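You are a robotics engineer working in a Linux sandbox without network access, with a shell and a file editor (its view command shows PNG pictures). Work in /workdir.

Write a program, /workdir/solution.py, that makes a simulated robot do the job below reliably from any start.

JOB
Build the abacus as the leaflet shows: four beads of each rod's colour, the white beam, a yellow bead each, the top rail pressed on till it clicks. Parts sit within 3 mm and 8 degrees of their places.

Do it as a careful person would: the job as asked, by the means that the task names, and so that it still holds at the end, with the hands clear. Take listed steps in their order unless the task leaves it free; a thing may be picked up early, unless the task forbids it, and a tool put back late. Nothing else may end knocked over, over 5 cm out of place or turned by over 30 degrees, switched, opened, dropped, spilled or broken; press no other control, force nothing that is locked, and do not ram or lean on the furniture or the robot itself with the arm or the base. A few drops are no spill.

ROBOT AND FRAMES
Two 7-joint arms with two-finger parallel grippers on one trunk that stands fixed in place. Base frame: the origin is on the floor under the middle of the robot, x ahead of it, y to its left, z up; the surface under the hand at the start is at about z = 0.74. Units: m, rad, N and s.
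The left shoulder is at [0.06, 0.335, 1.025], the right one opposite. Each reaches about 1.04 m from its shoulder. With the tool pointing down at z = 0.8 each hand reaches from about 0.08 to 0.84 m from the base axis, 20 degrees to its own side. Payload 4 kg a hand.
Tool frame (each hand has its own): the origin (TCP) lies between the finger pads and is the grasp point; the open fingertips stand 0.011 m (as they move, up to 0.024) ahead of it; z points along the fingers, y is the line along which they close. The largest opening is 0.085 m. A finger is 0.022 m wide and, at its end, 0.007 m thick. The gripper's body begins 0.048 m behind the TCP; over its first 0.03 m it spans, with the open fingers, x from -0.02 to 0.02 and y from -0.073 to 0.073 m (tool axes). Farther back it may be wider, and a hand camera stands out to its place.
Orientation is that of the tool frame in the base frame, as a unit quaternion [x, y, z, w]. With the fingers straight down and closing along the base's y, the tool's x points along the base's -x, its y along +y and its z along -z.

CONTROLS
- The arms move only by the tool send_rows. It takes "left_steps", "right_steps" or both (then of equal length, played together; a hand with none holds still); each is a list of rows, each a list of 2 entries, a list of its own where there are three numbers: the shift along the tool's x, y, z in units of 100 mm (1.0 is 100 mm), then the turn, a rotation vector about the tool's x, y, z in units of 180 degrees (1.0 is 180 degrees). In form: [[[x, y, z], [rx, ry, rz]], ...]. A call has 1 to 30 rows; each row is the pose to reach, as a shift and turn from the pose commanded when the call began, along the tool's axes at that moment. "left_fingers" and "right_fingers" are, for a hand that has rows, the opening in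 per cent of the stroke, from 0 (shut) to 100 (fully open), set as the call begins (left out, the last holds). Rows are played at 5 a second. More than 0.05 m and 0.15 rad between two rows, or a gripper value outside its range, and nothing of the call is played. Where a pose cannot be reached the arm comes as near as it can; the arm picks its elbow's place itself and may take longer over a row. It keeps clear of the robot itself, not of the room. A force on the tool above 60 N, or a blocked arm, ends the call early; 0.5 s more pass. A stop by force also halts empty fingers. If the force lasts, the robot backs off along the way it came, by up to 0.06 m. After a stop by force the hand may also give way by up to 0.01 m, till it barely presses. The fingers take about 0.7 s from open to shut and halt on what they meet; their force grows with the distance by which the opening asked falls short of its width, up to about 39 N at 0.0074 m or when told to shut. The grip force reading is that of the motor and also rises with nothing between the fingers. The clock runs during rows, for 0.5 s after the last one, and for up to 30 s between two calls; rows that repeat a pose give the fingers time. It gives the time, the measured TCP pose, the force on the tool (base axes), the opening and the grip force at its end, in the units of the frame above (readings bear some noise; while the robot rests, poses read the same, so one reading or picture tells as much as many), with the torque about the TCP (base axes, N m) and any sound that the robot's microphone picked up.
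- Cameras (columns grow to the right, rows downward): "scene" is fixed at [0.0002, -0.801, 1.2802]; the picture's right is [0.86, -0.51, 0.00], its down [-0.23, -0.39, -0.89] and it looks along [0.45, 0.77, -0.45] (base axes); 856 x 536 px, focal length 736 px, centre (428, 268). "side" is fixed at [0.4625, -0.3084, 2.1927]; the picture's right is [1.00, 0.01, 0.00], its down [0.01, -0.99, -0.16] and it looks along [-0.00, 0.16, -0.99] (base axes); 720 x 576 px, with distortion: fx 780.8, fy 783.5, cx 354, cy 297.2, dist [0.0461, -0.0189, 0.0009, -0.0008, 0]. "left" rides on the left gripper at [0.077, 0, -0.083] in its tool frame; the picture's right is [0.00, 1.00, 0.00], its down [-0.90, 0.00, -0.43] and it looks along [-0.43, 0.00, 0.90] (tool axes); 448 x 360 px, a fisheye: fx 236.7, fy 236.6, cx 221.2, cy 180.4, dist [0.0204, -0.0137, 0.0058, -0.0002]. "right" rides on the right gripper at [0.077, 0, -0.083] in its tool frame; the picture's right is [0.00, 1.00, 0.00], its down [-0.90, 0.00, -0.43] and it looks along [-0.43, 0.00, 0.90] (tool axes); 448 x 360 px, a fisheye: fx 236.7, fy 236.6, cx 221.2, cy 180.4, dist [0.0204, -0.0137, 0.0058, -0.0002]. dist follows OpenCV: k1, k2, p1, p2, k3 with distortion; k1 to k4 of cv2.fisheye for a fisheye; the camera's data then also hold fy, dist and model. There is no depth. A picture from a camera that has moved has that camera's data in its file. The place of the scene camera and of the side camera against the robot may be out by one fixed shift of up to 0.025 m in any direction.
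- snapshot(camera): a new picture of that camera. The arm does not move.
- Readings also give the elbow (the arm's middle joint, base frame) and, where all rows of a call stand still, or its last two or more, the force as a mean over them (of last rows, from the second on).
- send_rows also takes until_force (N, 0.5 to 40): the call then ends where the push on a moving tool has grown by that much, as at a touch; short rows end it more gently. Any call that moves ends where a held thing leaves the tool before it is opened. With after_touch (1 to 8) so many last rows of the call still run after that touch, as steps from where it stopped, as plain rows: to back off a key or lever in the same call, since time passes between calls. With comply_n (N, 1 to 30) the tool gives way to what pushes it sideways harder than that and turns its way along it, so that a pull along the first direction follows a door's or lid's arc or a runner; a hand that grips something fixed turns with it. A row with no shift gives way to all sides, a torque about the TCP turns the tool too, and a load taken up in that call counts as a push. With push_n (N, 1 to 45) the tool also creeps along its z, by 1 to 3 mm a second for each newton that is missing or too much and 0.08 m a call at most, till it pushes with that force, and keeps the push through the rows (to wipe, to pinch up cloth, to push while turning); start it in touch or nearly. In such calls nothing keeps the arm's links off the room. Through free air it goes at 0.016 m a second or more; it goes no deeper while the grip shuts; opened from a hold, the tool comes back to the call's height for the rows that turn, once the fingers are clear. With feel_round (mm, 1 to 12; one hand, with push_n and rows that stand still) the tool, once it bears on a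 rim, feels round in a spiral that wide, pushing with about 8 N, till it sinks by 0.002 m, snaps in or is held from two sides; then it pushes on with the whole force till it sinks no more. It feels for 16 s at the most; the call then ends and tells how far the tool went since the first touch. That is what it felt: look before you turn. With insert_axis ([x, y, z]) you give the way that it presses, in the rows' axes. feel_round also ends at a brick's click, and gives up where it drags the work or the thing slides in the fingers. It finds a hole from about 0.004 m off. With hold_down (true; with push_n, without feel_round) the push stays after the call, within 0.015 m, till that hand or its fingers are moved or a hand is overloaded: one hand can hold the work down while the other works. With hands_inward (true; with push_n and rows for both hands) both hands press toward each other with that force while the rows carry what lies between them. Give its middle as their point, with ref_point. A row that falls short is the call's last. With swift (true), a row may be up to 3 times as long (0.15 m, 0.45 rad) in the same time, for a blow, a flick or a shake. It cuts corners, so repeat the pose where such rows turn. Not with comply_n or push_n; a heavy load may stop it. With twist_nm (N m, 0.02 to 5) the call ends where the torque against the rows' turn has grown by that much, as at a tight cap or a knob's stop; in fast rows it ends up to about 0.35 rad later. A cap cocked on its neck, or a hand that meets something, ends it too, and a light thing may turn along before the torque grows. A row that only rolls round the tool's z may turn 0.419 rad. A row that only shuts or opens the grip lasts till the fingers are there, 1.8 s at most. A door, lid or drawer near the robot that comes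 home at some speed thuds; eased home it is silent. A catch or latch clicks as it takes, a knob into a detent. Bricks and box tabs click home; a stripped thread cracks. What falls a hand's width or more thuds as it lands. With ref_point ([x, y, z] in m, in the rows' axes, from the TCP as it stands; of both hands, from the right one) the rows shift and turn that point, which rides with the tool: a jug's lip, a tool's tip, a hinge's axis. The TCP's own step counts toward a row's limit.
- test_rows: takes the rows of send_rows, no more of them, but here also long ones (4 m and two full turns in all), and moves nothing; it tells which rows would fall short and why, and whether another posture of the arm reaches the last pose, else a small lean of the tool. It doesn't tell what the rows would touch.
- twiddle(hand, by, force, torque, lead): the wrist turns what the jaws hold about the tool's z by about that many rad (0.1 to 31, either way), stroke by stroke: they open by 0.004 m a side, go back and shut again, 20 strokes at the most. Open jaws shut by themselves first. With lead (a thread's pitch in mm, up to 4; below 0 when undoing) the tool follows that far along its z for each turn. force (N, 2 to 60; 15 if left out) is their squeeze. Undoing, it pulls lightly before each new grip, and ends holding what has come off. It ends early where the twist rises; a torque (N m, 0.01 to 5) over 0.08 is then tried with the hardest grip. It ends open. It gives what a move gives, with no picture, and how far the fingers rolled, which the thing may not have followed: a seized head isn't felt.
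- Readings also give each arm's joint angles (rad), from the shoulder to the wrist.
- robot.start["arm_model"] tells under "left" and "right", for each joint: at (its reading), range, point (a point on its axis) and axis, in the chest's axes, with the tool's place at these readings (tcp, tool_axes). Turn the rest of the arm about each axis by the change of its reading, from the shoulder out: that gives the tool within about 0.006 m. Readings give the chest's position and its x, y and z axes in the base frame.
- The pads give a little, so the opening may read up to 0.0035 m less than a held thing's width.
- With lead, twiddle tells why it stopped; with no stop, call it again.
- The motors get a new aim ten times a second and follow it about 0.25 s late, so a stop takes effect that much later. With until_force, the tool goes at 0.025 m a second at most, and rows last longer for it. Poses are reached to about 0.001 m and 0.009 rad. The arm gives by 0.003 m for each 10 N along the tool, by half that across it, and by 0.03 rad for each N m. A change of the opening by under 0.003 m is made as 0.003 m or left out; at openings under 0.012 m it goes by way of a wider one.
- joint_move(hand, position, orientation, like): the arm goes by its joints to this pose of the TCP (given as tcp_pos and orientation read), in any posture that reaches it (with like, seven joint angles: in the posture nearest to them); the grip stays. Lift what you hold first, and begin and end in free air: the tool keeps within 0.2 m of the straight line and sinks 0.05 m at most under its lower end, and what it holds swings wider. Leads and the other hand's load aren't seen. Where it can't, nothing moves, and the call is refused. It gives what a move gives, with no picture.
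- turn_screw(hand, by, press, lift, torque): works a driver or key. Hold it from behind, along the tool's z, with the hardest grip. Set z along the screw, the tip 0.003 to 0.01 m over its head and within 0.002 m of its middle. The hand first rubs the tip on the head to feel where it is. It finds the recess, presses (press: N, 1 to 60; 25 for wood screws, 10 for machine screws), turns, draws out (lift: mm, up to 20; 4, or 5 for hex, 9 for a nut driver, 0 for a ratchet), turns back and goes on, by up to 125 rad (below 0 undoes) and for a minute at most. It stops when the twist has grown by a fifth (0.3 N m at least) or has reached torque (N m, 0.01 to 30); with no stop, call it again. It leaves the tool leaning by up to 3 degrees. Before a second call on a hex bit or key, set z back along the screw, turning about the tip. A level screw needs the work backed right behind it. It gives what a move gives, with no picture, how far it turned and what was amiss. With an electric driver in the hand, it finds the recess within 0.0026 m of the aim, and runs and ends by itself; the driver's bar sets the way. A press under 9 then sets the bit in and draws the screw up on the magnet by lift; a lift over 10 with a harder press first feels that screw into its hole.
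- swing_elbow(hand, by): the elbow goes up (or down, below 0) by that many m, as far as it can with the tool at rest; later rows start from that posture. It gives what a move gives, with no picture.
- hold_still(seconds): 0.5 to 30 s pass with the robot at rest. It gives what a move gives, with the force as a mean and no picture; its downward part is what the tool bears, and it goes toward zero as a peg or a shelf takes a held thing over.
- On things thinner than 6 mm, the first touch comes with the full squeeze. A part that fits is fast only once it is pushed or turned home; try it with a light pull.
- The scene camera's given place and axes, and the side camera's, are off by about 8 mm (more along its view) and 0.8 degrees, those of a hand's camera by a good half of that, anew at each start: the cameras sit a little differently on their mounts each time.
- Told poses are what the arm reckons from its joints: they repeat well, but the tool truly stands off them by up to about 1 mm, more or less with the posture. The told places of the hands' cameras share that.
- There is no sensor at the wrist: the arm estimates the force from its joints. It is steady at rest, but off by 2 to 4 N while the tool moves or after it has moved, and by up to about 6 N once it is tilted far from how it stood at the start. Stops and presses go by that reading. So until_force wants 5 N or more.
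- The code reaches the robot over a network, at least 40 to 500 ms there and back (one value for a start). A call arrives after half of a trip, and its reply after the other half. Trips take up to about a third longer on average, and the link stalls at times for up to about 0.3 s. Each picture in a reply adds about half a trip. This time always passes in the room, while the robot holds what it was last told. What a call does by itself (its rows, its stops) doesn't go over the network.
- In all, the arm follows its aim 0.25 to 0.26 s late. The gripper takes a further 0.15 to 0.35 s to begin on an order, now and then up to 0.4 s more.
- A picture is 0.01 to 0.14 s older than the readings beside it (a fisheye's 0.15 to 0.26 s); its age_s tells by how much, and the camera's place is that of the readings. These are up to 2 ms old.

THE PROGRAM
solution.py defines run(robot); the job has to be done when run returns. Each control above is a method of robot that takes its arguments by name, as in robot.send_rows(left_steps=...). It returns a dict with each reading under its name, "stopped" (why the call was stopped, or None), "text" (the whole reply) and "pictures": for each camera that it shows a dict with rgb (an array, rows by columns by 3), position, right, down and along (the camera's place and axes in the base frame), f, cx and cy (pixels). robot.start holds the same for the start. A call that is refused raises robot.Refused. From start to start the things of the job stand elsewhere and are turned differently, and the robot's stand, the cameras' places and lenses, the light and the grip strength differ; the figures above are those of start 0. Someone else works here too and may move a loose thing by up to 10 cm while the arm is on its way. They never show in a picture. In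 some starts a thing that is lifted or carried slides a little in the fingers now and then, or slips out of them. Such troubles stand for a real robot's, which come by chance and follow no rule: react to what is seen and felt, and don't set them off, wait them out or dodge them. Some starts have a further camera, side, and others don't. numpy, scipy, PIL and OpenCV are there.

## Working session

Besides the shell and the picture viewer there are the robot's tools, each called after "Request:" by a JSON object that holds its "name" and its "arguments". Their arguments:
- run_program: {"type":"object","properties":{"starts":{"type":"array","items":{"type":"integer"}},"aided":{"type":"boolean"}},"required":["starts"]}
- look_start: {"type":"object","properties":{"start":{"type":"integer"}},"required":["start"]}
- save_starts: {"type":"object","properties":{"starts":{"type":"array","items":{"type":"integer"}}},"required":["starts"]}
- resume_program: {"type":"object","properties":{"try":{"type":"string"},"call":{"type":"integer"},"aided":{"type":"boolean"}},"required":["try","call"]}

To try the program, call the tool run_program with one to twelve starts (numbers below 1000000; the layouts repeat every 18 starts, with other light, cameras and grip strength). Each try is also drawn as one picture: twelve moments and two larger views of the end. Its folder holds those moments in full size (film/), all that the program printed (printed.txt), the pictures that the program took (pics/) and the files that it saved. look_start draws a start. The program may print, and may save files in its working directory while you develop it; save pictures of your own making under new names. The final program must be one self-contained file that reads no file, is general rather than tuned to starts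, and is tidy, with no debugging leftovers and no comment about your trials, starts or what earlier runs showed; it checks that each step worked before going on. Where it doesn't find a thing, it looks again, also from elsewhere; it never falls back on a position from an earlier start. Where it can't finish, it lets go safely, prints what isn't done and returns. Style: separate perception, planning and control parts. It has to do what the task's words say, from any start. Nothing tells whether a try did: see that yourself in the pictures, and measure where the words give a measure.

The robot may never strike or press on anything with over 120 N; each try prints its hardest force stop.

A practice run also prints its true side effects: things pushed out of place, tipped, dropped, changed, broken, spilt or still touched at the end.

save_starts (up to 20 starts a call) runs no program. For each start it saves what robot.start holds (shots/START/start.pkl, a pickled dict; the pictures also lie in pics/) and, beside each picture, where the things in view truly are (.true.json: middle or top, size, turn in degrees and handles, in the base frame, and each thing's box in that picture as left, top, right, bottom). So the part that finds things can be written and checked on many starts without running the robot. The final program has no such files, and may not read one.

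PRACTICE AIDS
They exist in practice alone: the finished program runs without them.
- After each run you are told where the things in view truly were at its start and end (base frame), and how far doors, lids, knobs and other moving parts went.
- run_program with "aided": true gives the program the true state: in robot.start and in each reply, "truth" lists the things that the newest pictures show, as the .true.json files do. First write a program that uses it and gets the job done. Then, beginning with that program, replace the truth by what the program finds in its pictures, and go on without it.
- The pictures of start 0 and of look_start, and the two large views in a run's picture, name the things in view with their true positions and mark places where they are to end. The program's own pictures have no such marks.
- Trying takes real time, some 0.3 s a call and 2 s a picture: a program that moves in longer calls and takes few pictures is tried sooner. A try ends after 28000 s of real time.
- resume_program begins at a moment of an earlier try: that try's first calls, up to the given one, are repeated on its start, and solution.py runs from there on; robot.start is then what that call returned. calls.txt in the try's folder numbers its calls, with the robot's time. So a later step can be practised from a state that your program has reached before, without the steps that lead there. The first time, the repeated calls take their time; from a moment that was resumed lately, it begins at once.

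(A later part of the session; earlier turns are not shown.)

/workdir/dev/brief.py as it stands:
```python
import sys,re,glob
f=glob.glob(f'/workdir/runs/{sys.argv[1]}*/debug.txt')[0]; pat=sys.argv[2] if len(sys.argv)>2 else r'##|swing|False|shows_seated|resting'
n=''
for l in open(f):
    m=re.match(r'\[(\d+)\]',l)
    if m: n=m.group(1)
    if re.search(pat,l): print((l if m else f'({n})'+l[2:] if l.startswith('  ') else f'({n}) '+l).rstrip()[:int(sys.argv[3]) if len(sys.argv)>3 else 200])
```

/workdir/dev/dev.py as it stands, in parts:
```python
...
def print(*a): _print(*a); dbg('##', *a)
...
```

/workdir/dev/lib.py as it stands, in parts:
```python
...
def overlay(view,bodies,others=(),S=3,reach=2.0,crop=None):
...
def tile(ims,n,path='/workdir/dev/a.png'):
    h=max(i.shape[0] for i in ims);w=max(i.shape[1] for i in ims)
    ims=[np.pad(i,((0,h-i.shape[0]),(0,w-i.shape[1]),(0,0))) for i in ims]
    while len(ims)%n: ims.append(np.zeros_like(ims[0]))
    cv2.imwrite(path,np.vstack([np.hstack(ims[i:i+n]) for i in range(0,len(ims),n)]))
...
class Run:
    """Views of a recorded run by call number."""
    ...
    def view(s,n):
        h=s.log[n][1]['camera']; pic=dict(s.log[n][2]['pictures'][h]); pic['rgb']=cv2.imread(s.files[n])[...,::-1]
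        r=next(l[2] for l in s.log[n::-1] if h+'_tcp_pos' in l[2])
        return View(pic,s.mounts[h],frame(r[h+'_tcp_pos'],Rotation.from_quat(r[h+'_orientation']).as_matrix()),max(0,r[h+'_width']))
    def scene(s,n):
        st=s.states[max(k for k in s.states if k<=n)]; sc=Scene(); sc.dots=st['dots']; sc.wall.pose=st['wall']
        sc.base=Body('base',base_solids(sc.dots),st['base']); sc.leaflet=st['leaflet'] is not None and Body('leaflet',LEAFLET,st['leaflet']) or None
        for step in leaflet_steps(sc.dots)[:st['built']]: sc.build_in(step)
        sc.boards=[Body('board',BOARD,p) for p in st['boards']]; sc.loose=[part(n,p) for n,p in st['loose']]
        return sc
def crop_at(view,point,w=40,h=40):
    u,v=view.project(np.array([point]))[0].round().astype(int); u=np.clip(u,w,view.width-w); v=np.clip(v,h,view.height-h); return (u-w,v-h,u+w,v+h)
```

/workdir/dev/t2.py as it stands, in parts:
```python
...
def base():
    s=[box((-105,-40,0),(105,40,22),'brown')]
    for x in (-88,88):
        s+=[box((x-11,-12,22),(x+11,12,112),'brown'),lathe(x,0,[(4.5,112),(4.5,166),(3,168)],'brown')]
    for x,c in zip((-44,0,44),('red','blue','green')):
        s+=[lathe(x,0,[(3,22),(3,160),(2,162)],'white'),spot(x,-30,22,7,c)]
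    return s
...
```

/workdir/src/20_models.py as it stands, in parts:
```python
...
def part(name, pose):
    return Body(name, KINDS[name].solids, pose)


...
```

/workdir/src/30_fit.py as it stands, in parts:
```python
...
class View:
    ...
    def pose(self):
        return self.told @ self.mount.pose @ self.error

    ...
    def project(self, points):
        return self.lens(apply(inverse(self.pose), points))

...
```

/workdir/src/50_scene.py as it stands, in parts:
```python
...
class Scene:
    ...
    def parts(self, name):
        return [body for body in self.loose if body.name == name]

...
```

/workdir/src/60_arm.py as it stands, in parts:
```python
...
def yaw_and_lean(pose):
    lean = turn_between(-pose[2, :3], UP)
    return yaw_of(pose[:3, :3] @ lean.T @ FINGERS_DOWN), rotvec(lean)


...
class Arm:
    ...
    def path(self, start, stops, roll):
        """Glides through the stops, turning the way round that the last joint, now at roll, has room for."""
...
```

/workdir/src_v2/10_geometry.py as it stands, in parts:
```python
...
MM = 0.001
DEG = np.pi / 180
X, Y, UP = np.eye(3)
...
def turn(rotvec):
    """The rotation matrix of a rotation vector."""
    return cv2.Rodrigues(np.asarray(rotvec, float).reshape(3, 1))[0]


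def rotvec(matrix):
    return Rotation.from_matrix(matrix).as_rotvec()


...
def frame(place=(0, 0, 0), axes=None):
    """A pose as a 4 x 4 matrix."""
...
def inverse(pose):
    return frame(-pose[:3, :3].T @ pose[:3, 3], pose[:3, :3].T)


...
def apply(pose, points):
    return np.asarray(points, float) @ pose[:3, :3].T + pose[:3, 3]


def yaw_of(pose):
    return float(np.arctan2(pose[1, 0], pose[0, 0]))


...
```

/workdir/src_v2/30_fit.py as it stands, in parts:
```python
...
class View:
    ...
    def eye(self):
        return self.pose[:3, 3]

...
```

```bash
cd /workdir && python dev/brief.py 016_start13 '.' 260 | awk -F'[][()]' '$2>=305 && $2<=375' | cut -c1-240
```

```text
[305] send_rows right 6 {} t 677.9 [0.4826, -0.2863, 0.8345] q [0.5, 0.56, 0.14, 2.02, 0.62, 0.6, -1.95] ey -0.2279 w 0.0356 F [3.1, -1.4, -0.7] []
[306] send_rows right 23 {} t 683.2 [0.6655, 0.114, 0.9547] q [0.3, 1.03, -0.77, 0.74, 0.46, 1.15, 0.45] ey -0.23 w 0.0356 F [-0.6, -1.2, 1.8] []
[307] snap right
(307)  find_in_hand 0.8s 0.88 [ 0.7 -0.1 19.1] axis [22.8 -0.3] [668.4 121.8 937.5] yaw -111.3 tilt 0.4
(307)  check_base 0.1s True [651.7  79.7 740.1] yaw 69.6 tilt 0.0 [331.48   0.75]
(307)  line_up 1.0s cost 0.73 lift 0 yaw/lean [-110.    0.   23.    0.]
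[308] send_rows right 18 {'until_force': 7} t 688.9 [0.6659, 0.1134, 0.8924] q [0.28, 1.08, -0.74, 0.84, 0.47, 1.03, 0.46] ey -0.2329 w 0.0356 F [0.2, 0.1, 1.2] []
[309] send_rows right 2 {'right_fingers': 53.64705882352941} t 690.3 [0.6659, 0.1134, 0.8923] q [0.28, 1.09, -0.75, 0.83, 0.47, 1.03, 0.46] ey -0.2328 w 0.0459 F [0.2, 0.2, 0.0] []
[310] send_rows right 3 {} t 691.5 [0.6661, 0.1137, 0.9544] q [0.3, 1.04, -0.78, 0.72, 0.47, 1.18, 0.47] ey -0.229 w 0.0459 F [0.8, 0.4, 1.2] []
[311] send_rows right 5 {} t 693.3 [0.5507, 0.1347, 0.9522] q [0.64, 1.08, -0.61, 0.46, 0.54, 1.67, 0.31] ey -0.1143 w 0.0459 F [1.4, -0.5, 1.4] []
[312] snap right
(312)  check_base 0.1s True [651.7  79.6 740.1] yaw 69.3 tilt 0.1 [330.75   0.76]
(312)  shows_seated 0.0s yellow bead on the green rod True 1.0
(312)  choose_grip 1.1s right cost 1.38 open 0.039 rail [ 718.8 -200.1  757. ] yaw 88.0 tilt 0.0 yaw/lean [-92.   0.  12.   0.] hold [-9.8  0.  16.1] [12.  0.]
[313] send_rows right 13 {'right_fingers': 45.88235294117648} t 698.3 [0.7184, -0.2064, 0.9535] q [-0.11, 1.06, -0.83, 0.62, 0.51, 1.55, 1.2] ey -0.377 w 0.0389 F [-1.5, -0.6, 2.0] []
[314] snap right
(314)  check_base 0.0s None [651.7  79.6 740.1] yaw 69.3 tilt 0.1 [104.85   0.81]
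(314)  holes_show 0.0s 1 0.07
(314)  holes_show 0.0s -1 0.20
(314)  review 0.3s n=1 rail [ 718.9 -199.   757. ] yaw 88.6 tilt 0.0
(314)  choose_grip 0.1s right cost 1.33 open 0.039 rail [ 718.9 -199.   757. ] yaw 88.6 tilt 0.0 yaw/lean [-91.  -0.  12.   0.] hold [-9.8  0.  16.1] [12. -0.]
[315] send_rows right 5 {'right_fingers': 45.88235294117648} t 700.5 [0.7193, -0.2055, 0.8335] q [-0.16, 1.15, -0.79, 0.85, 0.53, 1.27, 1.18] ey -0.399 w 0.0389 F [1.0, -0.6, 1.2] []
[316] snap right
(316)  check_base 0.0s None [651.7  79.6 740.1] yaw 69.3 tilt 0.1 [0. 0.]
(316)  holes_show 0.0s 1 0.04
(316)  holes_show 0.0s -1 0.20
(316)  review 0.5s n=1 rail [ 718.8 -199.4  757. ] yaw 88.5 tilt 0.0
(316)  choose_grip 0.1s right cost 1.33 open 0.039 rail [ 718.8 -199.4  757. ] yaw 88.5 tilt 0.0 yaw/lean [-92.  -0.  12.   0.] hold [-9.8 -0.  16.1] [12.  0.]
[317] send_rows right 8 {'until_force': 9, 'right_fingers': 45.88235294117648} t 704.5 [0.7191, -0.1925, 0.7745] q [-0.15, 1.23, -0.78, 0.88, 0.57, 1.17, 1.16] ey -0.3951 w 0.0389 F [-0.8, -0.1, 1.4] []
[318] snap right
(318)  still_there 0.1s True [ 719.1 -200.   757. ] yaw 87.9 tilt 0.0 [1102.83    0.7 ]
[319] send_rows right 2 {'right_fingers': 0.0} t 706.2 [0.7191, -0.1925, 0.7745] q [-0.15, 1.23, -0.78, 0.88, 0.57, 1.17, 1.16] ey -0.3951 w 0.0259 F [-0.9, 0.0, 1.5] []
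[320] send_rows right 5 {} t 707.8 [0.7188, -0.1925, 0.8348] q [-0.14, 1.16, -0.8, 0.83, 0.54, 1.28, 1.17] ey -0.391 w 0.0259 F [1.4, -0.8, -0.7] []
[321] send_rows right 16 {} t 711.6 [0.5614, 0.1228, 0.9559] q [0.43, 0.92, -0.7, 0.9, 0.49, 1.27, 0.26] ey -0.1992 w 0.0259 F [1.2, -0.9, 0.7] []
[322] snap right
(322)  holes_show 0.0s 1 0.08
(322)  holes_show 0.0s -1 0.20
(322)  find_in_hand 0.9s 0.95 [-11.6  -0.7  15. ] axis [11.6 -0. ] [557.9 115.5 938.8] yaw 69.1 tilt 0.6
(322)  check_base 0.1s True [650.   80.2 740. ] yaw 69.2 tilt 0.0 [259.44   0.66]
(322)  line_up 1.1s cost 0.94 lift 0 yaw/lean [-111.    0.   12.    0.]
[323] send_rows right 4 {} t 714.2 [0.6546, 0.0872, 0.9561] q [0.43, 1.09, -0.67, 0.47, 0.49, 1.49, 0.49] ey -0.182 w 0.0259 F [0.3, 0.3, 1.3] []
[324] send_rows right 12 {'until_force': 7} t 717.4 [0.6546, 0.087, 0.9319] q [0.42, 1.1, -0.66, 0.53, 0.49, 1.44, 0.48] ey -0.1841 w 0.0259 F [1.5, 0.2, 2.1] ['stopped in row 10 (right hand): the force on the tool changed by as much as was
[325] send_rows right 2 {} t 718.6 [0.6526, 0.0882, 0.9575] q [0.44, 1.09, -0.66, 0.46, 0.48, 1.5, 0.5] ey -0.1799 w 0.0259 F [0.9, 0.5, 1.1] []
(325) ## top rail: it met the tip of a rod.
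[326] send_rows right 4 {} t 720.0 [0.5597, 0.124, 0.9557] q [0.45, 0.91, -0.66, 0.89, 0.45, 1.28, 0.27] ey -0.1937 w 0.0259 F [0.5, 0.4, 0.9] []
[327] snap right
(327)  holes_show 0.0s 1 0.10
(327)  holes_show 0.0s -1 0.20
(327)  find_in_hand 1.0s 0.94 [-11.5  -0.5  14.4] axis [11.5 -0. ] [556.3 116.4 939.3] yaw 69.0 tilt 0.3
(327)  check_base 0.1s True [651.2  79.9 740. ] yaw 69.1 tilt 0.0 [269.31   0.58]
(327)  line_up 1.1s cost 0.96 lift 0 yaw/lean [-111.    0.   12.    0.]
[328] send_rows right 4 {} t 722.6 [0.6547, 0.0876, 0.9561] q [0.44, 1.09, -0.63, 0.46, 0.46, 1.49, 0.5] ey -0.178 w 0.0259 F [0.3, -0.7, -0.3] []
[329] send_rows right 12 {'until_force': 7} t 725.7 [0.655, 0.0869, 0.9331] q [0.42, 1.09, -0.63, 0.54, 0.45, 1.42, 0.49] ey -0.1849 w 0.0259 F [-0.3, -3.0, 1.2] ['stopped in row 10 (right hand): the force on the tool changed by as much as 
[330] send_rows right 2 {} t 726.7 [0.6538, 0.0885, 0.9551] q [0.45, 1.09, -0.62, 0.45, 0.45, 1.5, 0.5] ey -0.1751 w 0.0259 F [0.9, -1.0, 1.0] []
(330) ## top rail: it met the tip of a rod.
[331] send_rows right 4 {} t 728.1 [0.5615, 0.1238, 0.9555] q [0.46, 0.91, -0.62, 0.87, 0.42, 1.28, 0.29] ey -0.189 w 0.0259 F [1.4, 0.1, 0.7] []
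[332] snap right
(332)  holes_show 0.0s 1 0.08
(332)  holes_show 0.0s -1 0.20
(332)  find_in_hand 0.1s 0.95 [-11.5  -1.2  14. ] axis [12.2 -0. ] [557.3 116.3 939.5] yaw 69.1 tilt 1.0
(332)  check_base 0.1s True [650.9  80.3 740. ] yaw 68.8 tilt 0.0 [265.27   0.56]
(332)  line_up 0.3s cost 0.83 lift 0 yaw/lean [-111.    0.   12.    0.]
[333] send_rows right 4 {} t 729.9 [0.6554, 0.089, 0.9555] q [0.44, 1.08, -0.6, 0.47, 0.42, 1.47, 0.5] ey -0.178 w 0.0259 F [0.7, -0.2, 0.4] []
[334] send_rows right 12 {'until_force': 7} t 732.8 [0.6551, 0.0885, 0.9344] q [0.42, 1.08, -0.6, 0.56, 0.42, 1.4, 0.49] ey -0.1858 w 0.0259 F [0.8, 0.0, 1.8] ['stopped in row 9 (right hand): the force on the tool changed by as much as was 
[335] send_rows right 2 {} t 733.8 [0.6552, 0.0889, 0.956] q [0.43, 1.07, -0.6, 0.5, 0.41, 1.45, 0.5] ey -0.182 w 0.0259 F [0.3, 0.2, 1.1] []
(335) ## top rail: it met the tip of a rod.
[336] send_rows right 4 {} t 735.3 [0.5621, 0.1233, 0.9559] q [0.46, 0.89, -0.6, 0.9, 0.39, 1.25, 0.3] ey -0.1898 w 0.0259 F [0.4, -0.2, 0.5] []
[337] snap right
(337)  holes_show 0.0s 1 0.09
(337)  holes_show 0.0s -1 0.20
(337)  find_in_hand 0.8s 0.95 [-11.5  -0.7  14.5] axis [12.2 -0. ] [558.6 115.9 939.3] yaw 69.2 tilt 0.1
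(337)  check_base 0.1s True [650.8  80.4 740. ] yaw 68.6 tilt 0.0 [259.62   0.63]
(337)  line_up 1.0s cost 0.83 lift 0 yaw/lean [-111.    0.   12.    0.]
[338] send_rows right 4 {} t 737.8 [0.6539, 0.0861, 0.9553] q [0.44, 1.06, -0.57, 0.5, 0.39, 1.46, 0.5] ey -0.1812 w 0.0259 F [0.9, -1.7, 1.3] []
[339] send_rows right 12 {'until_force': 7} t 741.1 [0.6545, 0.0866, 0.9292] q [0.42, 1.07, -0.56, 0.58, 0.39, 1.38, 0.48] ey -0.1852 w 0.0259 F [0.4, -1.7, 1.8] ['stopped in row 11 (right hand): the force on the tool changed by as much as 
[340] send_rows right 2 {} t 742.2 [0.6537, 0.0865, 0.9575] q [0.43, 1.06, -0.57, 0.51, 0.38, 1.45, 0.5] ey -0.1828 w 0.0259 F [0.5, -0.1, 0.6] []
(340) ## top rail: it met the tip of a rod.
[341] send_rows right 4 {} t 743.6 [0.5608, 0.1235, 0.9563] q [0.47, 0.88, -0.57, 0.91, 0.36, 1.24, 0.3] ey -0.19 w 0.0259 F [0.5, -1.2, -0.6] []
[342] snap right
(342)  holes_show 0.0s 1 0.12
(342)  holes_show 0.0s -1 0.20
(342)  find_in_hand 0.6s 0.95 [-11.4  -0.7  14.4] axis [14.1 -0. ] [557.2 116.3 939.7] yaw 69.1 tilt 1.7
(342)  check_base 0.1s True [650.8  80.3 740. ] yaw 68.7 tilt 0.0 [260.08   0.64]
(342)  line_up 0.7s cost 0.53 lift 0 yaw/lean [-112.    0.   14.    0.]
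[343] send_rows right 4 {} t 745.9 [0.653, 0.0869, 0.9562] q [0.41, 1.02, -0.56, 0.6, 0.36, 1.37, 0.49] ey -0.1928 w 0.0259 F [-0.9, -0.5, 0.0] []
[344] send_rows right 12 {'until_force': 7} t 748.7 [0.653, 0.0873, 0.9338] q [0.4, 1.03, -0.56, 0.65, 0.35, 1.31, 0.49] ey -0.197 w 0.0259 F [1.2, -0.3, 2.9] ['stopped in row 9 (right hand): the force on the tool changed by as much as was 
[345] send_rows right 2 {} t 749.7 [0.6526, 0.0883, 0.9565] q [0.41, 1.03, -0.55, 0.59, 0.35, 1.38, 0.49] ey -0.1908 w 0.0259 F [0.4, -0.4, 3.1] []
(345) ## top rail: it met the tip of a rod.
[346] send_rows right 4 {} t 751.1 [0.5611, 0.1232, 0.9561] q [0.46, 0.86, -0.55, 0.96, 0.34, 1.18, 0.3] ey -0.1961 w 0.0259 F [0.7, -0.9, 0.9] []
[347] snap right
(347)  holes_show 0.0s 1 0.11
(347)  holes_show 0.0s -1 0.20
(347)  find_in_hand 0.8s 0.92 [-11.5  -0.5  14.4] axis [14.1 -0. ] [557.8 116.4 939.3] yaw 68.4 tilt 0.1
(347)  check_base 0.0s True [651.1  80.2 740. ] yaw 68.6 tilt 0.0 [258.62   0.69]
(347)  line_up 0.9s cost 0.54 lift 0 yaw/lean [-112.    0.   14.    0.]
[348] send_rows right 4 {} t 753.6 [0.6561, 0.0866, 0.956] q [0.42, 1.03, -0.53, 0.57, 0.33, 1.38, 0.51] ey -0.1901 w 0.0259 F [0.8, -0.9, 1.0] []
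[349] send_rows right 12 {'until_force': 7} t 756.7 [0.6554, 0.086, 0.9326] q [0.4, 1.03, -0.53, 0.65, 0.33, 1.31, 0.51] ey -0.1948 w 0.0259 F [-0.4, -0.9, 2.1] ['stopped in row 10 (right hand): the force on the tool changed by as much as w
[350] send_rows right 2 {} t 757.7 [0.6554, 0.0872, 0.9564] q [0.42, 1.02, -0.53, 0.59, 0.32, 1.37, 0.5] ey -0.1909 w 0.0259 F [0.7, -0.7, 1.3] []
(350) ## top rail: it met the tip of a rod.
[351] send_rows right 4 {} t 759.1 [0.5611, 0.1238, 0.9567] q [0.47, 0.86, -0.52, 0.96, 0.31, 1.18, 0.32] ey -0.1918 w 0.0259 F [0.6, -1.5, -0.1] []
[352] snap right
(352)  holes_show 0.0s 1 0.09
(352)  holes_show 0.0s -1 0.20
(352)  find_in_hand 0.9s 0.93 [-11.7  -0.4  14. ] axis [14. -0.] [557.8 116.6 940.3] yaw 68.5 tilt 0.1
(352)  check_base 0.1s True [651.   79.8 740. ] yaw 68.6 tilt 0.0 [255.98   0.67]
(352)  line_up 1.0s cost 0.54 lift 0 yaw/lean [-112.    0.   14.    0.]
[353] send_rows right 4 {} t 761.7 [0.6548, 0.0869, 0.9556] q [0.43, 1.03, -0.51, 0.57, 0.31, 1.38, 0.51] ey -0.1879 w 0.0259 F [1.0, 0.4, 1.6] []
[354] send_rows right 12 {'until_force': 7} t 764.7 [0.6549, 0.0863, 0.9327] q [0.41, 1.03, -0.5, 0.64, 0.31, 1.31, 0.51] ey -0.192 w 0.0259 F [0.0, -0.6, 2.6] ['stopped in row 10 (right hand): the force on the tool changed by as much as wa
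[355] send_rows right 2 {} t 765.9 [0.6535, 0.0872, 0.9567] q [0.42, 1.02, -0.5, 0.58, 0.3, 1.38, 0.51] ey -0.189 w 0.0259 F [-0.5, -0.3, 1.6] []
(355) ## top rail: it met the tip of a rod.
[356] send_rows right 4 {} t 767.5 [0.5601, 0.1244, 0.9556] q [0.48, 0.85, -0.5, 0.96, 0.29, 1.17, 0.33] ey -0.191 w 0.0259 F [1.8, -0.2, 0.1] []
[357] snap right
(357)  holes_show 0.0s 1 0.09
(357)  holes_show 0.0s -1 0.20
(357)  find_in_hand 0.6s 0.93 [-11.5  -0.   14. ] axis [13.6 -0. ] [557.2 117.2 939.2] yaw 68.4 tilt 0.5
(357)  check_base 0.0s True [651.6  79.6 740. ] yaw 68.6 tilt 0.0 [258.36   0.62]
(357)  line_up 0.7s cost 0.59 lift 0 yaw/lean [-112.    0.   14.    0.]
[358] send_rows right 4 {} t 769.8 [0.6551, 0.0868, 0.9556] q [0.44, 1.03, -0.48, 0.57, 0.3, 1.39, 0.52] ey -0.1851 w 0.0259 F [-0.2, -2.0, 1.1] []
[359] send_rows right 12 {'until_force': 7} t 773.0 [0.6548, 0.0864, 0.9326] q [0.42, 1.03, -0.48, 0.64, 0.29, 1.31, 0.52] ey -0.1902 w 0.0259 F [-0.5, -1.8, 2.2] ['stopped in row 10 (right hand): the force on the tool changed by as much as
[360] send_rows right 2 {} t 774.0 [0.6541, 0.088, 0.9561] q [0.44, 1.03, -0.48, 0.56, 0.28, 1.4, 0.52] ey -0.1838 w 0.0259 F [0.6, -2.2, 1.5] []
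(360) ## top rail: it met the tip of a rod.
[361] send_rows right 4 {} t 775.4 [0.5614, 0.1242, 0.9563] q [0.49, 0.85, -0.48, 0.94, 0.28, 1.19, 0.34] ey -0.1881 w 0.0259 F [-0.8, -1.0, 1.1] []
[362] snap right
(362)  holes_show 0.0s 1 0.09
(362)  holes_show 0.0s -1 0.20
(362)  find_in_hand 1.5s 0.93 [-11.4  -0.2  14.2] axis [13.6 -0. ] [558.3 117.1 939.8] yaw 68.6 tilt 0.3
(362)  check_base 0.1s True [650.9  80.2 740. ] yaw 68.7 tilt 0.0 [259.08   0.66]
(362)  line_up 1.7s cost 0.58 lift 0 yaw/lean [-112.    0.   14.    0.]
[363] send_rows right 4 {} t 778.7 [0.6541, 0.0887, 0.9559] q [0.44, 1.03, -0.46, 0.55, 0.27, 1.4, 0.52] ey -0.182 w 0.0259 F [1.1, -0.8, 0.2] []
[364] send_rows right 12 {'until_force': 7} t 781.6 [0.6544, 0.0882, 0.9343] q [0.43, 1.03, -0.46, 0.62, 0.27, 1.33, 0.52] ey -0.1859 w 0.0259 F [0.5, -1.0, 2.3] ['stopped in row 9 (right hand): the force on the tool changed by as much as w
[365] send_rows right 2 {} t 782.6 [0.6544, 0.0888, 0.9566] q [0.44, 1.02, -0.46, 0.56, 0.27, 1.39, 0.52] ey -0.1821 w 0.0259 F [0.0, -0.7, 0.6] []
(365) ## top rail: it met the tip of a rod.
[366] send_rows right 4 {} t 784.1 [0.5604, 0.1239, 0.9557] q [0.5, 0.84, -0.46, 0.96, 0.26, 1.18, 0.35] ey -0.1861 w 0.0259 F [0.0, -1.0, 1.1] []
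[367] snap right
(367)  holes_show 0.0s 1 0.10
(367)  holes_show 0.0s -1 0.20
(367)  find_in_hand 0.9s 0.93 [-11.4  -0.5  14. ] axis [13.4 -0. ] [557.2 116.8 939.4] yaw 68.6 tilt 0.3
(367)  check_base 0.1s True [650.6  80.4 740. ] yaw 68.7 tilt 0.0 [257.44   0.75]
(367)  line_up 1.1s cost 0.62 lift 0 yaw/lean [-111.    0.   14.    0.]
[368] send_rows right 4 {} t 786.7 [0.6533, 0.0854, 0.956] q [0.44, 1.02, -0.44, 0.58, 0.26, 1.38, 0.53] ey -0.184 w 0.0259 F [-0.1, 0.2, 1.6] []
[369] send_rows right 12 {'until_force': 7} t 790.3 [0.6546, 0.0862, 0.927] q [0.43, 1.03, -0.44, 0.65, 0.26, 1.31, 0.53] ey -0.186 w 0.0259 F [1.1, -0.1, 0.0] ['stopped in row 12 (right hand): the force on the tool changed by as much as wa
[370] send_rows right 4 {'until_force': 10} t 791.7 [0.6549, 0.086, 0.926] q [0.42, 1.03, -0.44, 0.66, 0.26, 1.29, 0.53] ey -0.1881 w 0.0259 F [-0.5, -0.9, 3.1] []
[371] send_rows right 2 {'right_fingers': 42.23529411764706} t 793.1 [0.655, 0.0859, 0.9237] q [0.43, 1.03, -0.44, 0.65, 0.26, 1.3, 0.53] ey -0.1861 w 0.0365 F [0.0, 0.2, 0.2] []
[372] send_rows right 2 {} t 794.1 [0.6543, 0.0865, 0.9543] q [0.44, 1.02, -0.44, 0.57, 0.26, 1.39, 0.54] ey -0.1822 w 0.0365 F [1.7, -0.7, 1.8] []
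[373] send_rows right 7 {'right_fingers': 0.0} t 796.1 [0.6471, 0.0785, 0.9676] q [0.54, 0.98, -0.28, 0.56, 0.25, 1.44, -0.07] ey -0.1558 w 0.0 F [1.0, -0.5, 2.0] []
[374] send_rows right 19 {'until_force': 6} t 800.1 [0.6476, 0.0777, 0.9417] q [0.53, 0.99, -0.27, 0.64, 0.25, 1.36, -0.08] ey -0.1581 w 0.0 F [0.3, -1.2, 3.3] ['stopped in row 17 (right hand): the force on the tool changed by as much as wa
[375] send_rows right 9 {'push_n': 15} t 802.5 [0.6476, 0.0778, 0.9415] q [0.53, 0.98, -0.27, 0.66, 0.25, 1.34, -0.08] ey -0.159 w 0.0 F [-2.6, -3.5, 14.9] []
```

```bash
cd /workdir && cat > dev/t41.py <<'E'
exec(open('/workdir/dev/lib.py').read())
r=Run('016_start13')
ims=[]
for n in (322,342):
    v=r.view(n); sc=r.scene(n+5); name,hold=r.states[n+5]['holds']['right']
    held=part(name,v.hand.pose@hold)
    ims.append(overlay(v,[sc.base,held],[sc.leaflet],S=3,crop=(20,0,428,300)))
tile(ims,1)
E
python dev/t41.py
```

```text
(no output)
```

View /workdir/dev/a.png

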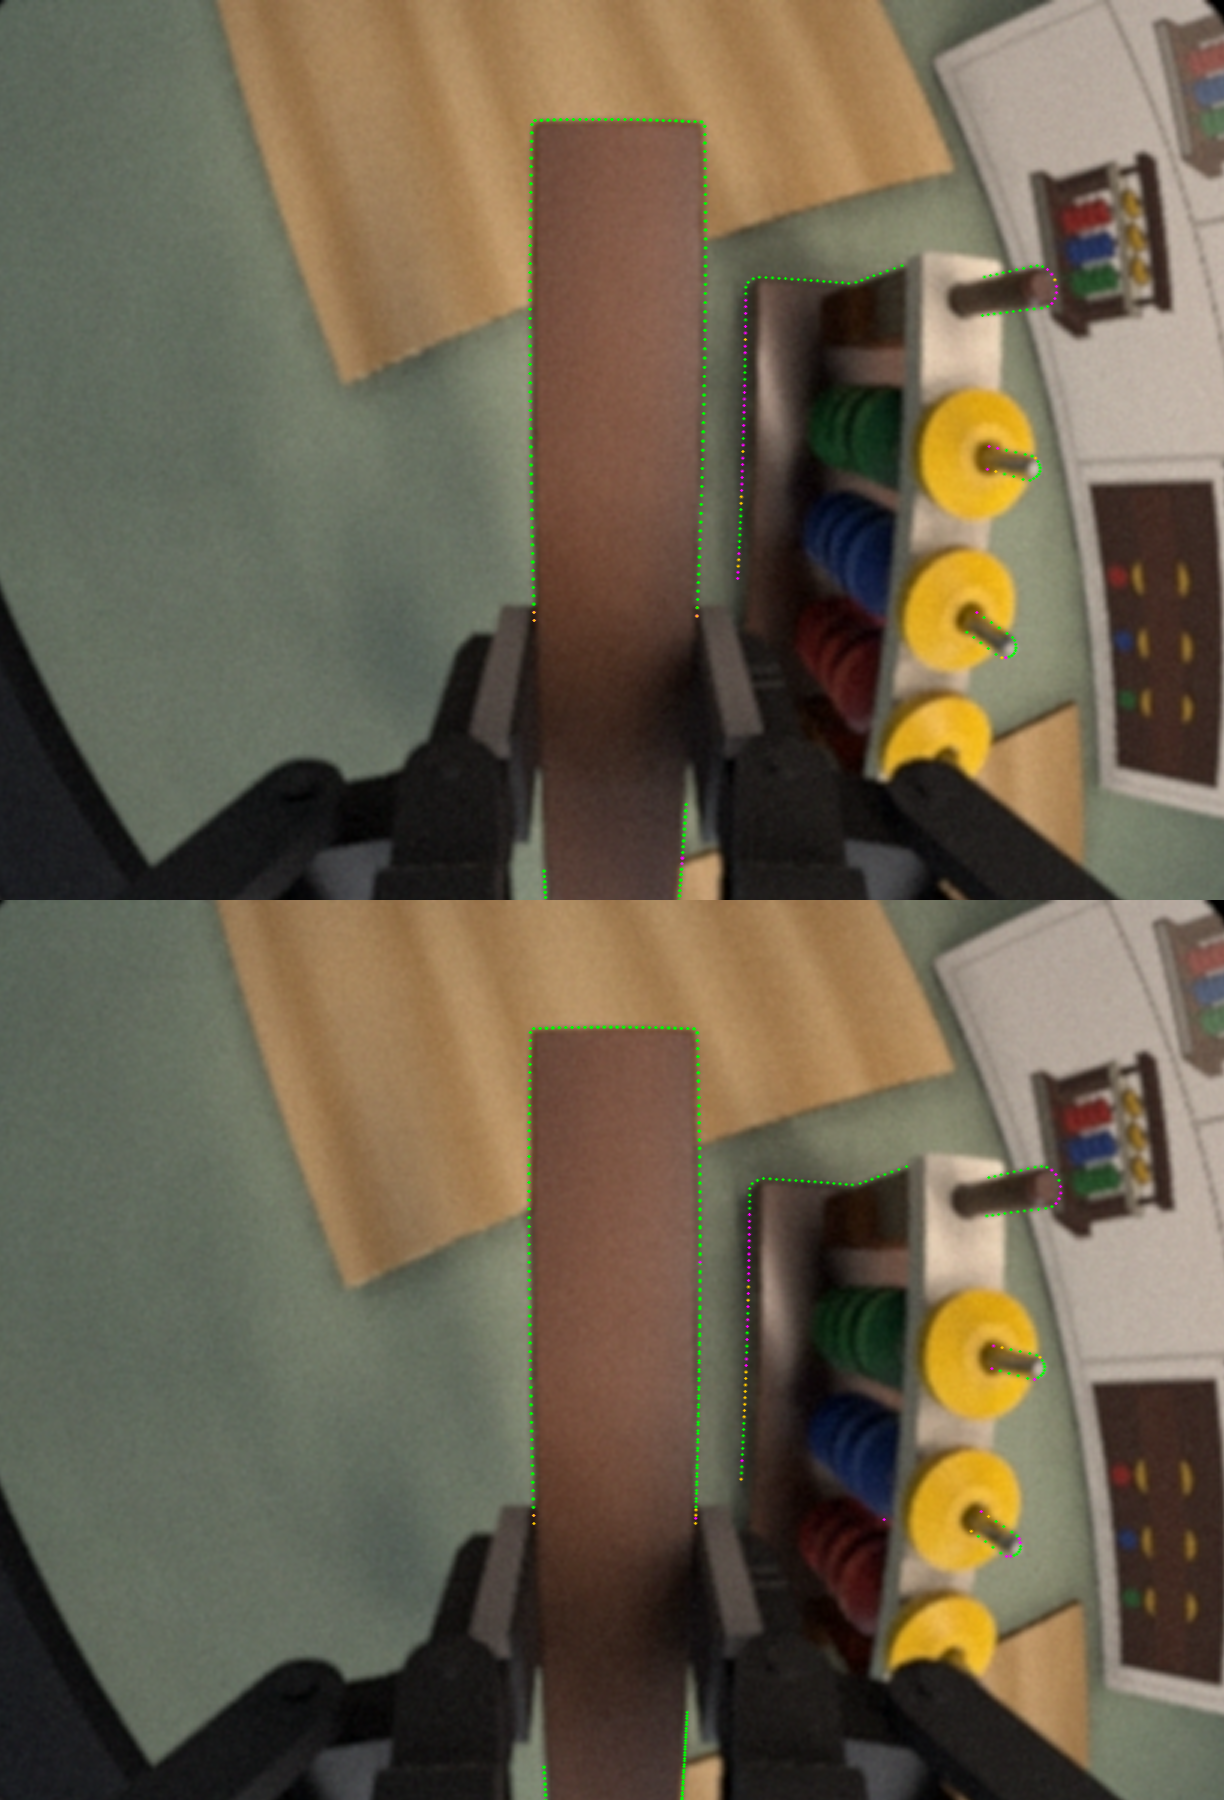

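```bash
cd /workdir && cat > dev/t42.py <<'E'
exec(open('/workdir/dev/lib.py').read())
def tool(r,n,h):
    x=r.log[n][2]; return frame(x[h+'_tcp_pos'],Rotation.from_quat(x[h+'_orientation']).as_matrix())
for d in sorted(glob.glob('/workdir/runs/01[46]_start*')):
    r=Run(os.path.basename(d)+'' if not os.path.basename(d).endswith('start1') else os.path.basename(d))
    if not r.states: continue
    print(os.path.basename(d))
    for n,(name,kw,x) in enumerate(r.log):
        if name=='send_rows' and kw.get('until_force') in (7,10):
            h='left' if 'left_steps' in kw else 'right'
            ks=[k for k in r.states if k>n]
            if not ks: continue
            st=r.states[min(ks)]; before=r.states[max(k for k in r.states if k<n)]
            held=before['holds'][h][0]
            if held not in('beam','rail'): continue
            hold=st['holds'][h][1]; base=st['base']
            p=inverse(base)@tool(r,n,h)@hold
            rv=rotvec(p[:3,:3]@(np.eye(3) if p[0,0]>0 else turn(UP*np.pi)))/DEG
            t=tool(r,n,h)
            print('  ',n,held,h,'tool',(t[:3,3]/MM).round(1),np.round(np.hstack(yaw_and_lean(t))/DEG,2),'| part in base',(p[:3,3]/MM).round(1),rv.round(2),'| base',(base[:2,3]/MM).round(1),round(yaw_of(base)/DEG,2),'STOP' if x['stopped'] else '')
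E
python dev/t42.py
```

```text
014_start10
   286 beam right tool [522.6  69.7 879.8] [-66.49  -0.07   0.32   0.  ] | part in base [ -0.2   0.2 119.7] [0.09 0.07 0.13] | base [526.3  60.2] -66.53 
   351 rail right tool [522.8  70.5 925.1] [-66.9   -0.06   0.32   0.  ] | part in base [  0.1   0.7 167.3] [ 0.09  0.36 -0.11] | base [526.3  60.2] -66.47 
014_start5
   247 beam right tool [604.3   6.1 879.6] [-161.7    0.     0.     0. ] | part in base [ -0.1   0.1 119.9] [ 0.03  0.04 -0.08] | base [594.8   2.2] -161.73 
   314 rail right tool [602.1   4.  933.9] [-161.26    0.07   10.83    0.  ] | part in base [  0.4   0.8 176.4] [-0.01  0.12  0.09] | base [595.1   2. ] -161.57 STOP
   319 rail right tool [602.3   4.2 933.1] [-161.51    0.08   10.94    0.  ] | part in base [ -0.    0.1 174.7] [-0.01  0.5  -0.23] | base [595.1   2. ] -161.57 STOP
   324 rail right tool [601.    4.5 925.6] [-161.51    0.     10.      0.  ] | part in base [  1.3  -0.3 167.8] [ 0.06  0.35 -0.18] | base [595.1   2. ] -161.57 
014_start6
   254 beam right tool [597.1  32.  880.5] [161.11  -0.08   0.24   0.  ] | part in base [  0.1   0.3 120.5] [-0.08  0.03  0.02] | base [587.6  34.9] -19.1 
   336 rail right tool [597.5  31.7 925.4] [161.24   0.09  -0.13   0.  ] | part in base [  0.1   0.1 168.2] [ 0.08 -0.02  0.1 ] | base [587.8  35.1] -18.96 
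014_start7
014_start8
   247 beam right tool [556.   43.2 879.3] [-147.12    0.15    0.28    0.  ] | part in base [  0.3  -0.  119.8] [ 0.14 -0.16  0.22] | base [547.   38.1] 32.86 
   310 rail right tool [556.8  43.3 924.8] [-147.37   -0.05   -0.25    0.  ] | part in base [  0.5  -0.2 167.2] [-0.07 -0.25 -0.17] | base [547.   37.4] 32.84 
014_start9
016_start11
   252 beam right tool [633.6  39.6 881. ] [163.23  -0.06  12.19   0.  ] | part in base [  0.3  -0.3 120.2] [-0.13  0.04  0.15] | base [627.7  42.3] -17.03 
   318 rail right tool [636.2  39.1 933.1] [163.01  -0.04  11.38   0.  ] | part in base [ -0.2   0.2 174.5] [-0.09  0.    0.09] | base [627.6  42.3] -17.08 STOP
   323 rail right tool [636.1  38.8 927. ] [163.01  -0.01  11.61   0.  ] | part in base [  0.1  -0.2 168. ] [-0.06 -0.25  0.14] | base [627.6  42.3] -17.1 
016_start12
   249 beam right tool [539.2 -80.1 880.2] [164.71  -0.1    0.13   0.  ] | part in base [ -0.4   0.7 119.8] [ 0.15  0.3  -0.01] | base [529.6 -77.3] 164.7 
   312 rail right tool [539.7 -79.5 924.7] [164.83  -0.13  -0.1    0.  ] | part in base [ -0.2   0.  168.2] [ 0.16  0.24 -0.07] | base [529.6 -77.3] 164.76 
016_start13
   261 beam right tool [654.8  84.4 881. ] [-110.73    0.02   12.29    0.  ] | part in base [  0.5   0.1 120.1] [ 0.03 -0.1  -0.01] | base [652.3  78.9] 69.26 
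   324 rail right tool [654.6  87.  931.9] [-110.64   -0.1    11.24    0.  ] | part in base [ -0.4  -1.1 175. ] [-0.12  0.43 -0.02] | base [650.   80.2] 69.19 STOP
   329 rail right tool [655.   86.9 933.1] [-110.8     0.13   11.94    0.  ] | part in base [ -0.3  -0.6 176.6] [ 0.1  -0.3  -0.06] | base [651.2  79.9] 69.09 STOP
   334 rail right tool [655.1  88.5 934.4] [-111.15    0.     12.39    0.  ] | part in base [  1.1   0.3 178.3] [-0.02 -0.03 -0.04] | base [650.9  80.3] 68.82 STOP
   339 rail right tool [654.5  86.6 929.2] [-111.63    0.06   11.97    0.  ] | part in base [ -1.   -0.4 172.6] [ 0.02  0.32 -0.26] | base [650.8  80.4] 68.64 STOP
   344 rail right tool [653.   87.3 933.8] [-111.27    0.15   14.44    0.  ] | part in base [ -0.1   1.3 177. ] [ 0.13 -0.2   0.29] | base [650.8  80.3] 68.65 STOP
   349 rail right tool [655.4  86.  932.6] [-111.27   -0.04   14.31    0.  ] | part in base [ -0.5  -1.4 175.8] [-0.07 -0.08  0.29] | base [651.1  80.2] 68.63 STOP
   354 rail right tool [654.9  86.3 932.7] [-111.43    0.01   14.05    0.  ] | part in base [ -0.5  -0.8 176.3] [0.   0.07 0.08] | base [651.   79.8] 68.63 STOP
   359 rail right tool [654.8  86.4 932.6] [-111.43   -0.18   13.92    0.  ] | part in base [ -0.3  -0.5 176.2] [-0.19 -0.15  0.17] | base [651.6  79.6] 68.61 STOP
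   364 rail right tool [654.4  88.2 934.3] [-111.6     0.32   13.83    0.  ] | part in base [  1.   -0.1 177.8] [ 0.29 -0.07 -0.01] | base [650.9  80.2] 68.66 STOP
   369 rail right tool [654.6  86.2 927. ] [-111.18   -0.17   13.67    0.  ] | part in base [ -0.9  -1.1 170.7] [-0.21 -0.16  0.26] | base [650.6  80.4] 68.69 STOP
   370 rail right tool [654.9  86.  926. ] [-111.18   -0.11   13.98    0.  ] | part in base [ -0.9  -1.5 169.7] [-0.15 -0.48  0.26] | base [650.6  80.4] 68.69 
016_start14
   265 beam right tool [604.5 -30.6 880.3] [156.23  -0.02   0.47   0.  ] | part in base [  0.3   0.3 120.1] [-0.06  0.04  0.32] | base [594.4 -26.3] -23.98 
   330 rail right tool [605.1 -30.9 926.8] [155.87   0.45  -0.1    0.  ] | part in base [  0.7   0.4 167.8] [ 0.42 -0.04 -0.16] | base [594.6 -26. ] -24.07 
016_start16
   249 beam right tool [555.7 -96.6 880.4] [-149.62   -0.13   -0.39    0.  ] | part in base [ -0.1  -0.3 120.5] [-0.15  0.05 -0.01] | base [ 546.5 -101.1] 30.43 
   354 rail right tool [556.6 -95.7 927.2] [-149.51   -0.08   -1.45    0.  ] | part in base [  0.4   0.1 167.4] [-0.09 -0.24 -0.14] | base [ 546.6 -100.9] 30.45 
016_start17
   244 beam right tool [595.1  25.6 880.1] [174.96  -0.11   0.01   0.  ] | part in base [  0.2   0.1 120.3] [-0.14  0.19 -0.21] | base [585.5  25.9] -4.98 
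   307 rail right tool [595.   25.4 925.5] [174.96  -0.1    0.35   0.  ] | part in base [  0.3  -0.  167.5] [-0.11  0.16 -0.07] | base [585.7  26.3] -5.08 
016_start9
   244 beam right tool [645.5  22.7 880.6] [145.13   0.01  11.91   0.  ] | part in base [  0.2  -0.6 120.3] [0.01 0.03 0.02] | base [640.9  25.4] 145.15 
   312 rail right tool [628.6  33.5 926.5] [-34.76  -0.14 -11.99   0.  ] | part in base [ -0.1   0.5 167.9] [-0.15 -0.01  0.29] | base [640.8  26.1] 144.97 
```

```bash
cd /workdir && cat > dev/t43.py <<'E'
exec(open('/workdir/dev/lib.py').read())
CASES=[]
for d in sorted(glob.glob('/workdir/runs/01[46]_start*')):
    r=Run(os.path.basename(d))
    ks=sorted(r.states)
    for a,b,c in zip(ks,ks[1:],ks[2:]):
        for h in ('left','right'):
            n0,n1=r.states[a]['holds'][h][0],r.states[b]['holds'][h][0]
            if n0 is None and n1 in('beam','rail'):
                h0,h1=r.states[b]['holds'][h][1],r.states[c]['holds'][h][1]
                pitch=lambda p: np.arctan2(p[0,2],-p[2,2])/DEG
                CASES.append((os.path.basename(d),b,h,n1,h0))
                if __name__=='__main__': print(os.path.basename(d),b,h,n1,'grasp',(h0[:3,3]/MM).round(1),round(pitch(h0),1),'seen',(h1[:3,3]/MM).round(1),round(pitch(h1),1),'diff',((h1-h0)[:3,3]/MM).round(1),round(pitch(h1)-pitch(h0),1))
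pickle.dump(CASES,open('/workdir/dev/barcases.pkl','wb'))
E
python dev/t43.py
```

```text
014_start10 284 right beam grasp [-10.    0.   19.9] 0.2 seen [-10.2  -0.3  20. ] 0.2 diff [-0.2 -0.3  0.1] 0.0
014_start10 349 right rail grasp [-10.6   0.   16.8] 0.3 seen [-11.1  -0.1  17.7] -0.1 diff [-0.5 -0.1  0.8] -0.4
014_start5 245 right beam grasp [-10.8   0.   19.8] 0.1 seen [-10.3   1.   19.7] -0.1 diff [ 0.4  1.  -0.2] -0.2
014_start5 312 right rail grasp [-10.3   0.   15.6] 12.1 seen [-10.8   0.7  15.9] 10.7 diff [-0.5  0.7  0.4] -1.3
014_start6 252 right beam grasp [-9.8  0.  20.1] 0.2 seen [-9.9 -0.  20. ] 0.3 diff [-0.1 -0.  -0.1] 0.1
014_start6 320 right rail grasp [-85.    0.   21.9] 0.1 seen [-85.1   0.2  22.6] -0.5 diff [-0.   0.2  0.8] -0.5
014_start6 334 right rail grasp [-10.4   0.   17.2] -0.2 seen [-10.2  -0.1  17.3] -0.2 diff [ 0.2 -0.1  0.1] 0.0
014_start8 245 right beam grasp [-10.3   0.   19.3] 0.0 seen [-10.   -0.5  19.6] 0.2 diff [ 0.2 -0.5  0.3] 0.2
014_start8 308 right rail grasp [-10.4   0.   16.4] 0.0 seen [-10.8  -0.1  17.7] -0.5 diff [-0.4 -0.1  1.3] -0.5
016_start11 250 right beam grasp [-9.6  0.  18.9] 12.2 seen [-10.4  -0.4  19. ] 12.2 diff [-0.8 -0.4  0.1] 0.1
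016_start11 316 right rail grasp [-11.9   0.   16.5] 11.9 seen [-12.7  -0.7  16.4] 11.4 diff [-0.8 -0.7 -0. ] -0.5
016_start12 247 right beam grasp [-9.5  0.  19.9] -0.3 seen [-9.8  0.6 20.4] -0.3 diff [-0.4  0.6  0.5] 0.0
016_start12 310 right rail grasp [-10.6   0.   16.6] -0.1 seen [-10.3   0.5  16.6] -0.4 diff [ 0.3  0.5 -0. ] -0.3
016_start13 259 right beam grasp [-9.6  0.  19.4] 12.2 seen [-10.   -0.5  19.1] 12.1 diff [-0.3 -0.5 -0.3] -0.0
016_start13 322 right rail grasp [-10.9   0.   15.5] 12.0 seen [-11.6  -0.7  15. ] 11.7 diff [-0.6 -0.7 -0.5] -0.3
016_start14 263 right beam grasp [-10.2   0.   20. ] 0.3 seen [-10.8  -0.   20.1] 0.5 diff [-0.6 -0.   0.1] 0.2
016_start14 328 right rail grasp [-10.8   0.   18.5] 0.2 seen [-10.9  -0.3  19.1] -0.1 diff [-0.1 -0.3  0.6] -0.3
016_start16 247 right beam grasp [-9.7  0.  19.2] 0.1 seen [-10.2  -0.4  19.9] -0.4 diff [-0.6 -0.4  0.7] -0.5
016_start16 330 right rail grasp [-10.2   0.   16.1] 0.0 seen [-10.1  -0.7  17.1] -0.6 diff [ 0.1 -0.7  1. ] -0.6
016_start17 242 right beam grasp [-9.8  0.  20.1] 0.2 seen [-9.5  0.5 19.8] 0.2 diff [ 0.3  0.5 -0.3] -0.0
016_start17 305 right rail grasp [-9.9  0.  17. ] -0.0 seen [-9.2 -0.1 18. ] 0.5 diff [ 0.7 -0.1  1. ] 0.5
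016_start9 242 right beam grasp [-10.2   0.   18.6] 12.1 seen [-9.7 -0.1 18.6] 11.8 diff [ 0.5 -0.1  0. ] -0.3
016_start9 310 right rail grasp [-10.1   0.   20.8] -11.9 seen [-10.2   0.3  21.1] -12.0 diff [-0.1  0.3  0.3] -0.1
```

```bash
cd /workdir && cat > dev/t44.py <<'E'
exec(open('/workdir/dev/lib.py').read())
CASES=pickle.load(open('/workdir/dev/barcases.pkl','rb'))
data=[]
for run,b,h,name,h0 in CASES:
    if name!='rail' or abs(h0[0,3])>0.02: continue
    r=Run(run); prev=[n for n in r.snaps if n<b][-3:]
    if any(r.log[n][1]['camera']!=h for n in prev): continue
    sc=r.scene(prev[-1]); 
    if not sc.parts('rail'): continue
    views=[r.view(n) for n in prev+[b]]
    for v in views: v.paints={k:v.paints[k] for k in ('wood','hole')}
    data.append((run,sc.parts('rail')[0].pose,h0,views,sc.base.pose,len(sc.built)))
pickle.dump(data,open('/workdir/dev/raildata.pkl','wb'))
ims=[]
for run,pose,h0,views,_,_ in data[:8]:
    v=views[2]; p=apply(pose,np.array([[0.1,0,0.009],[-0.1,0,0.009]])); p=p[np.argmin(v.project(p)[:,1])]
    ims.append(overlay(v,[],[],S=5,crop=crop_at(v,p,36,26)))
tile(ims,4); print(len(data))
E
python dev/t44.py
```

```text
11
```

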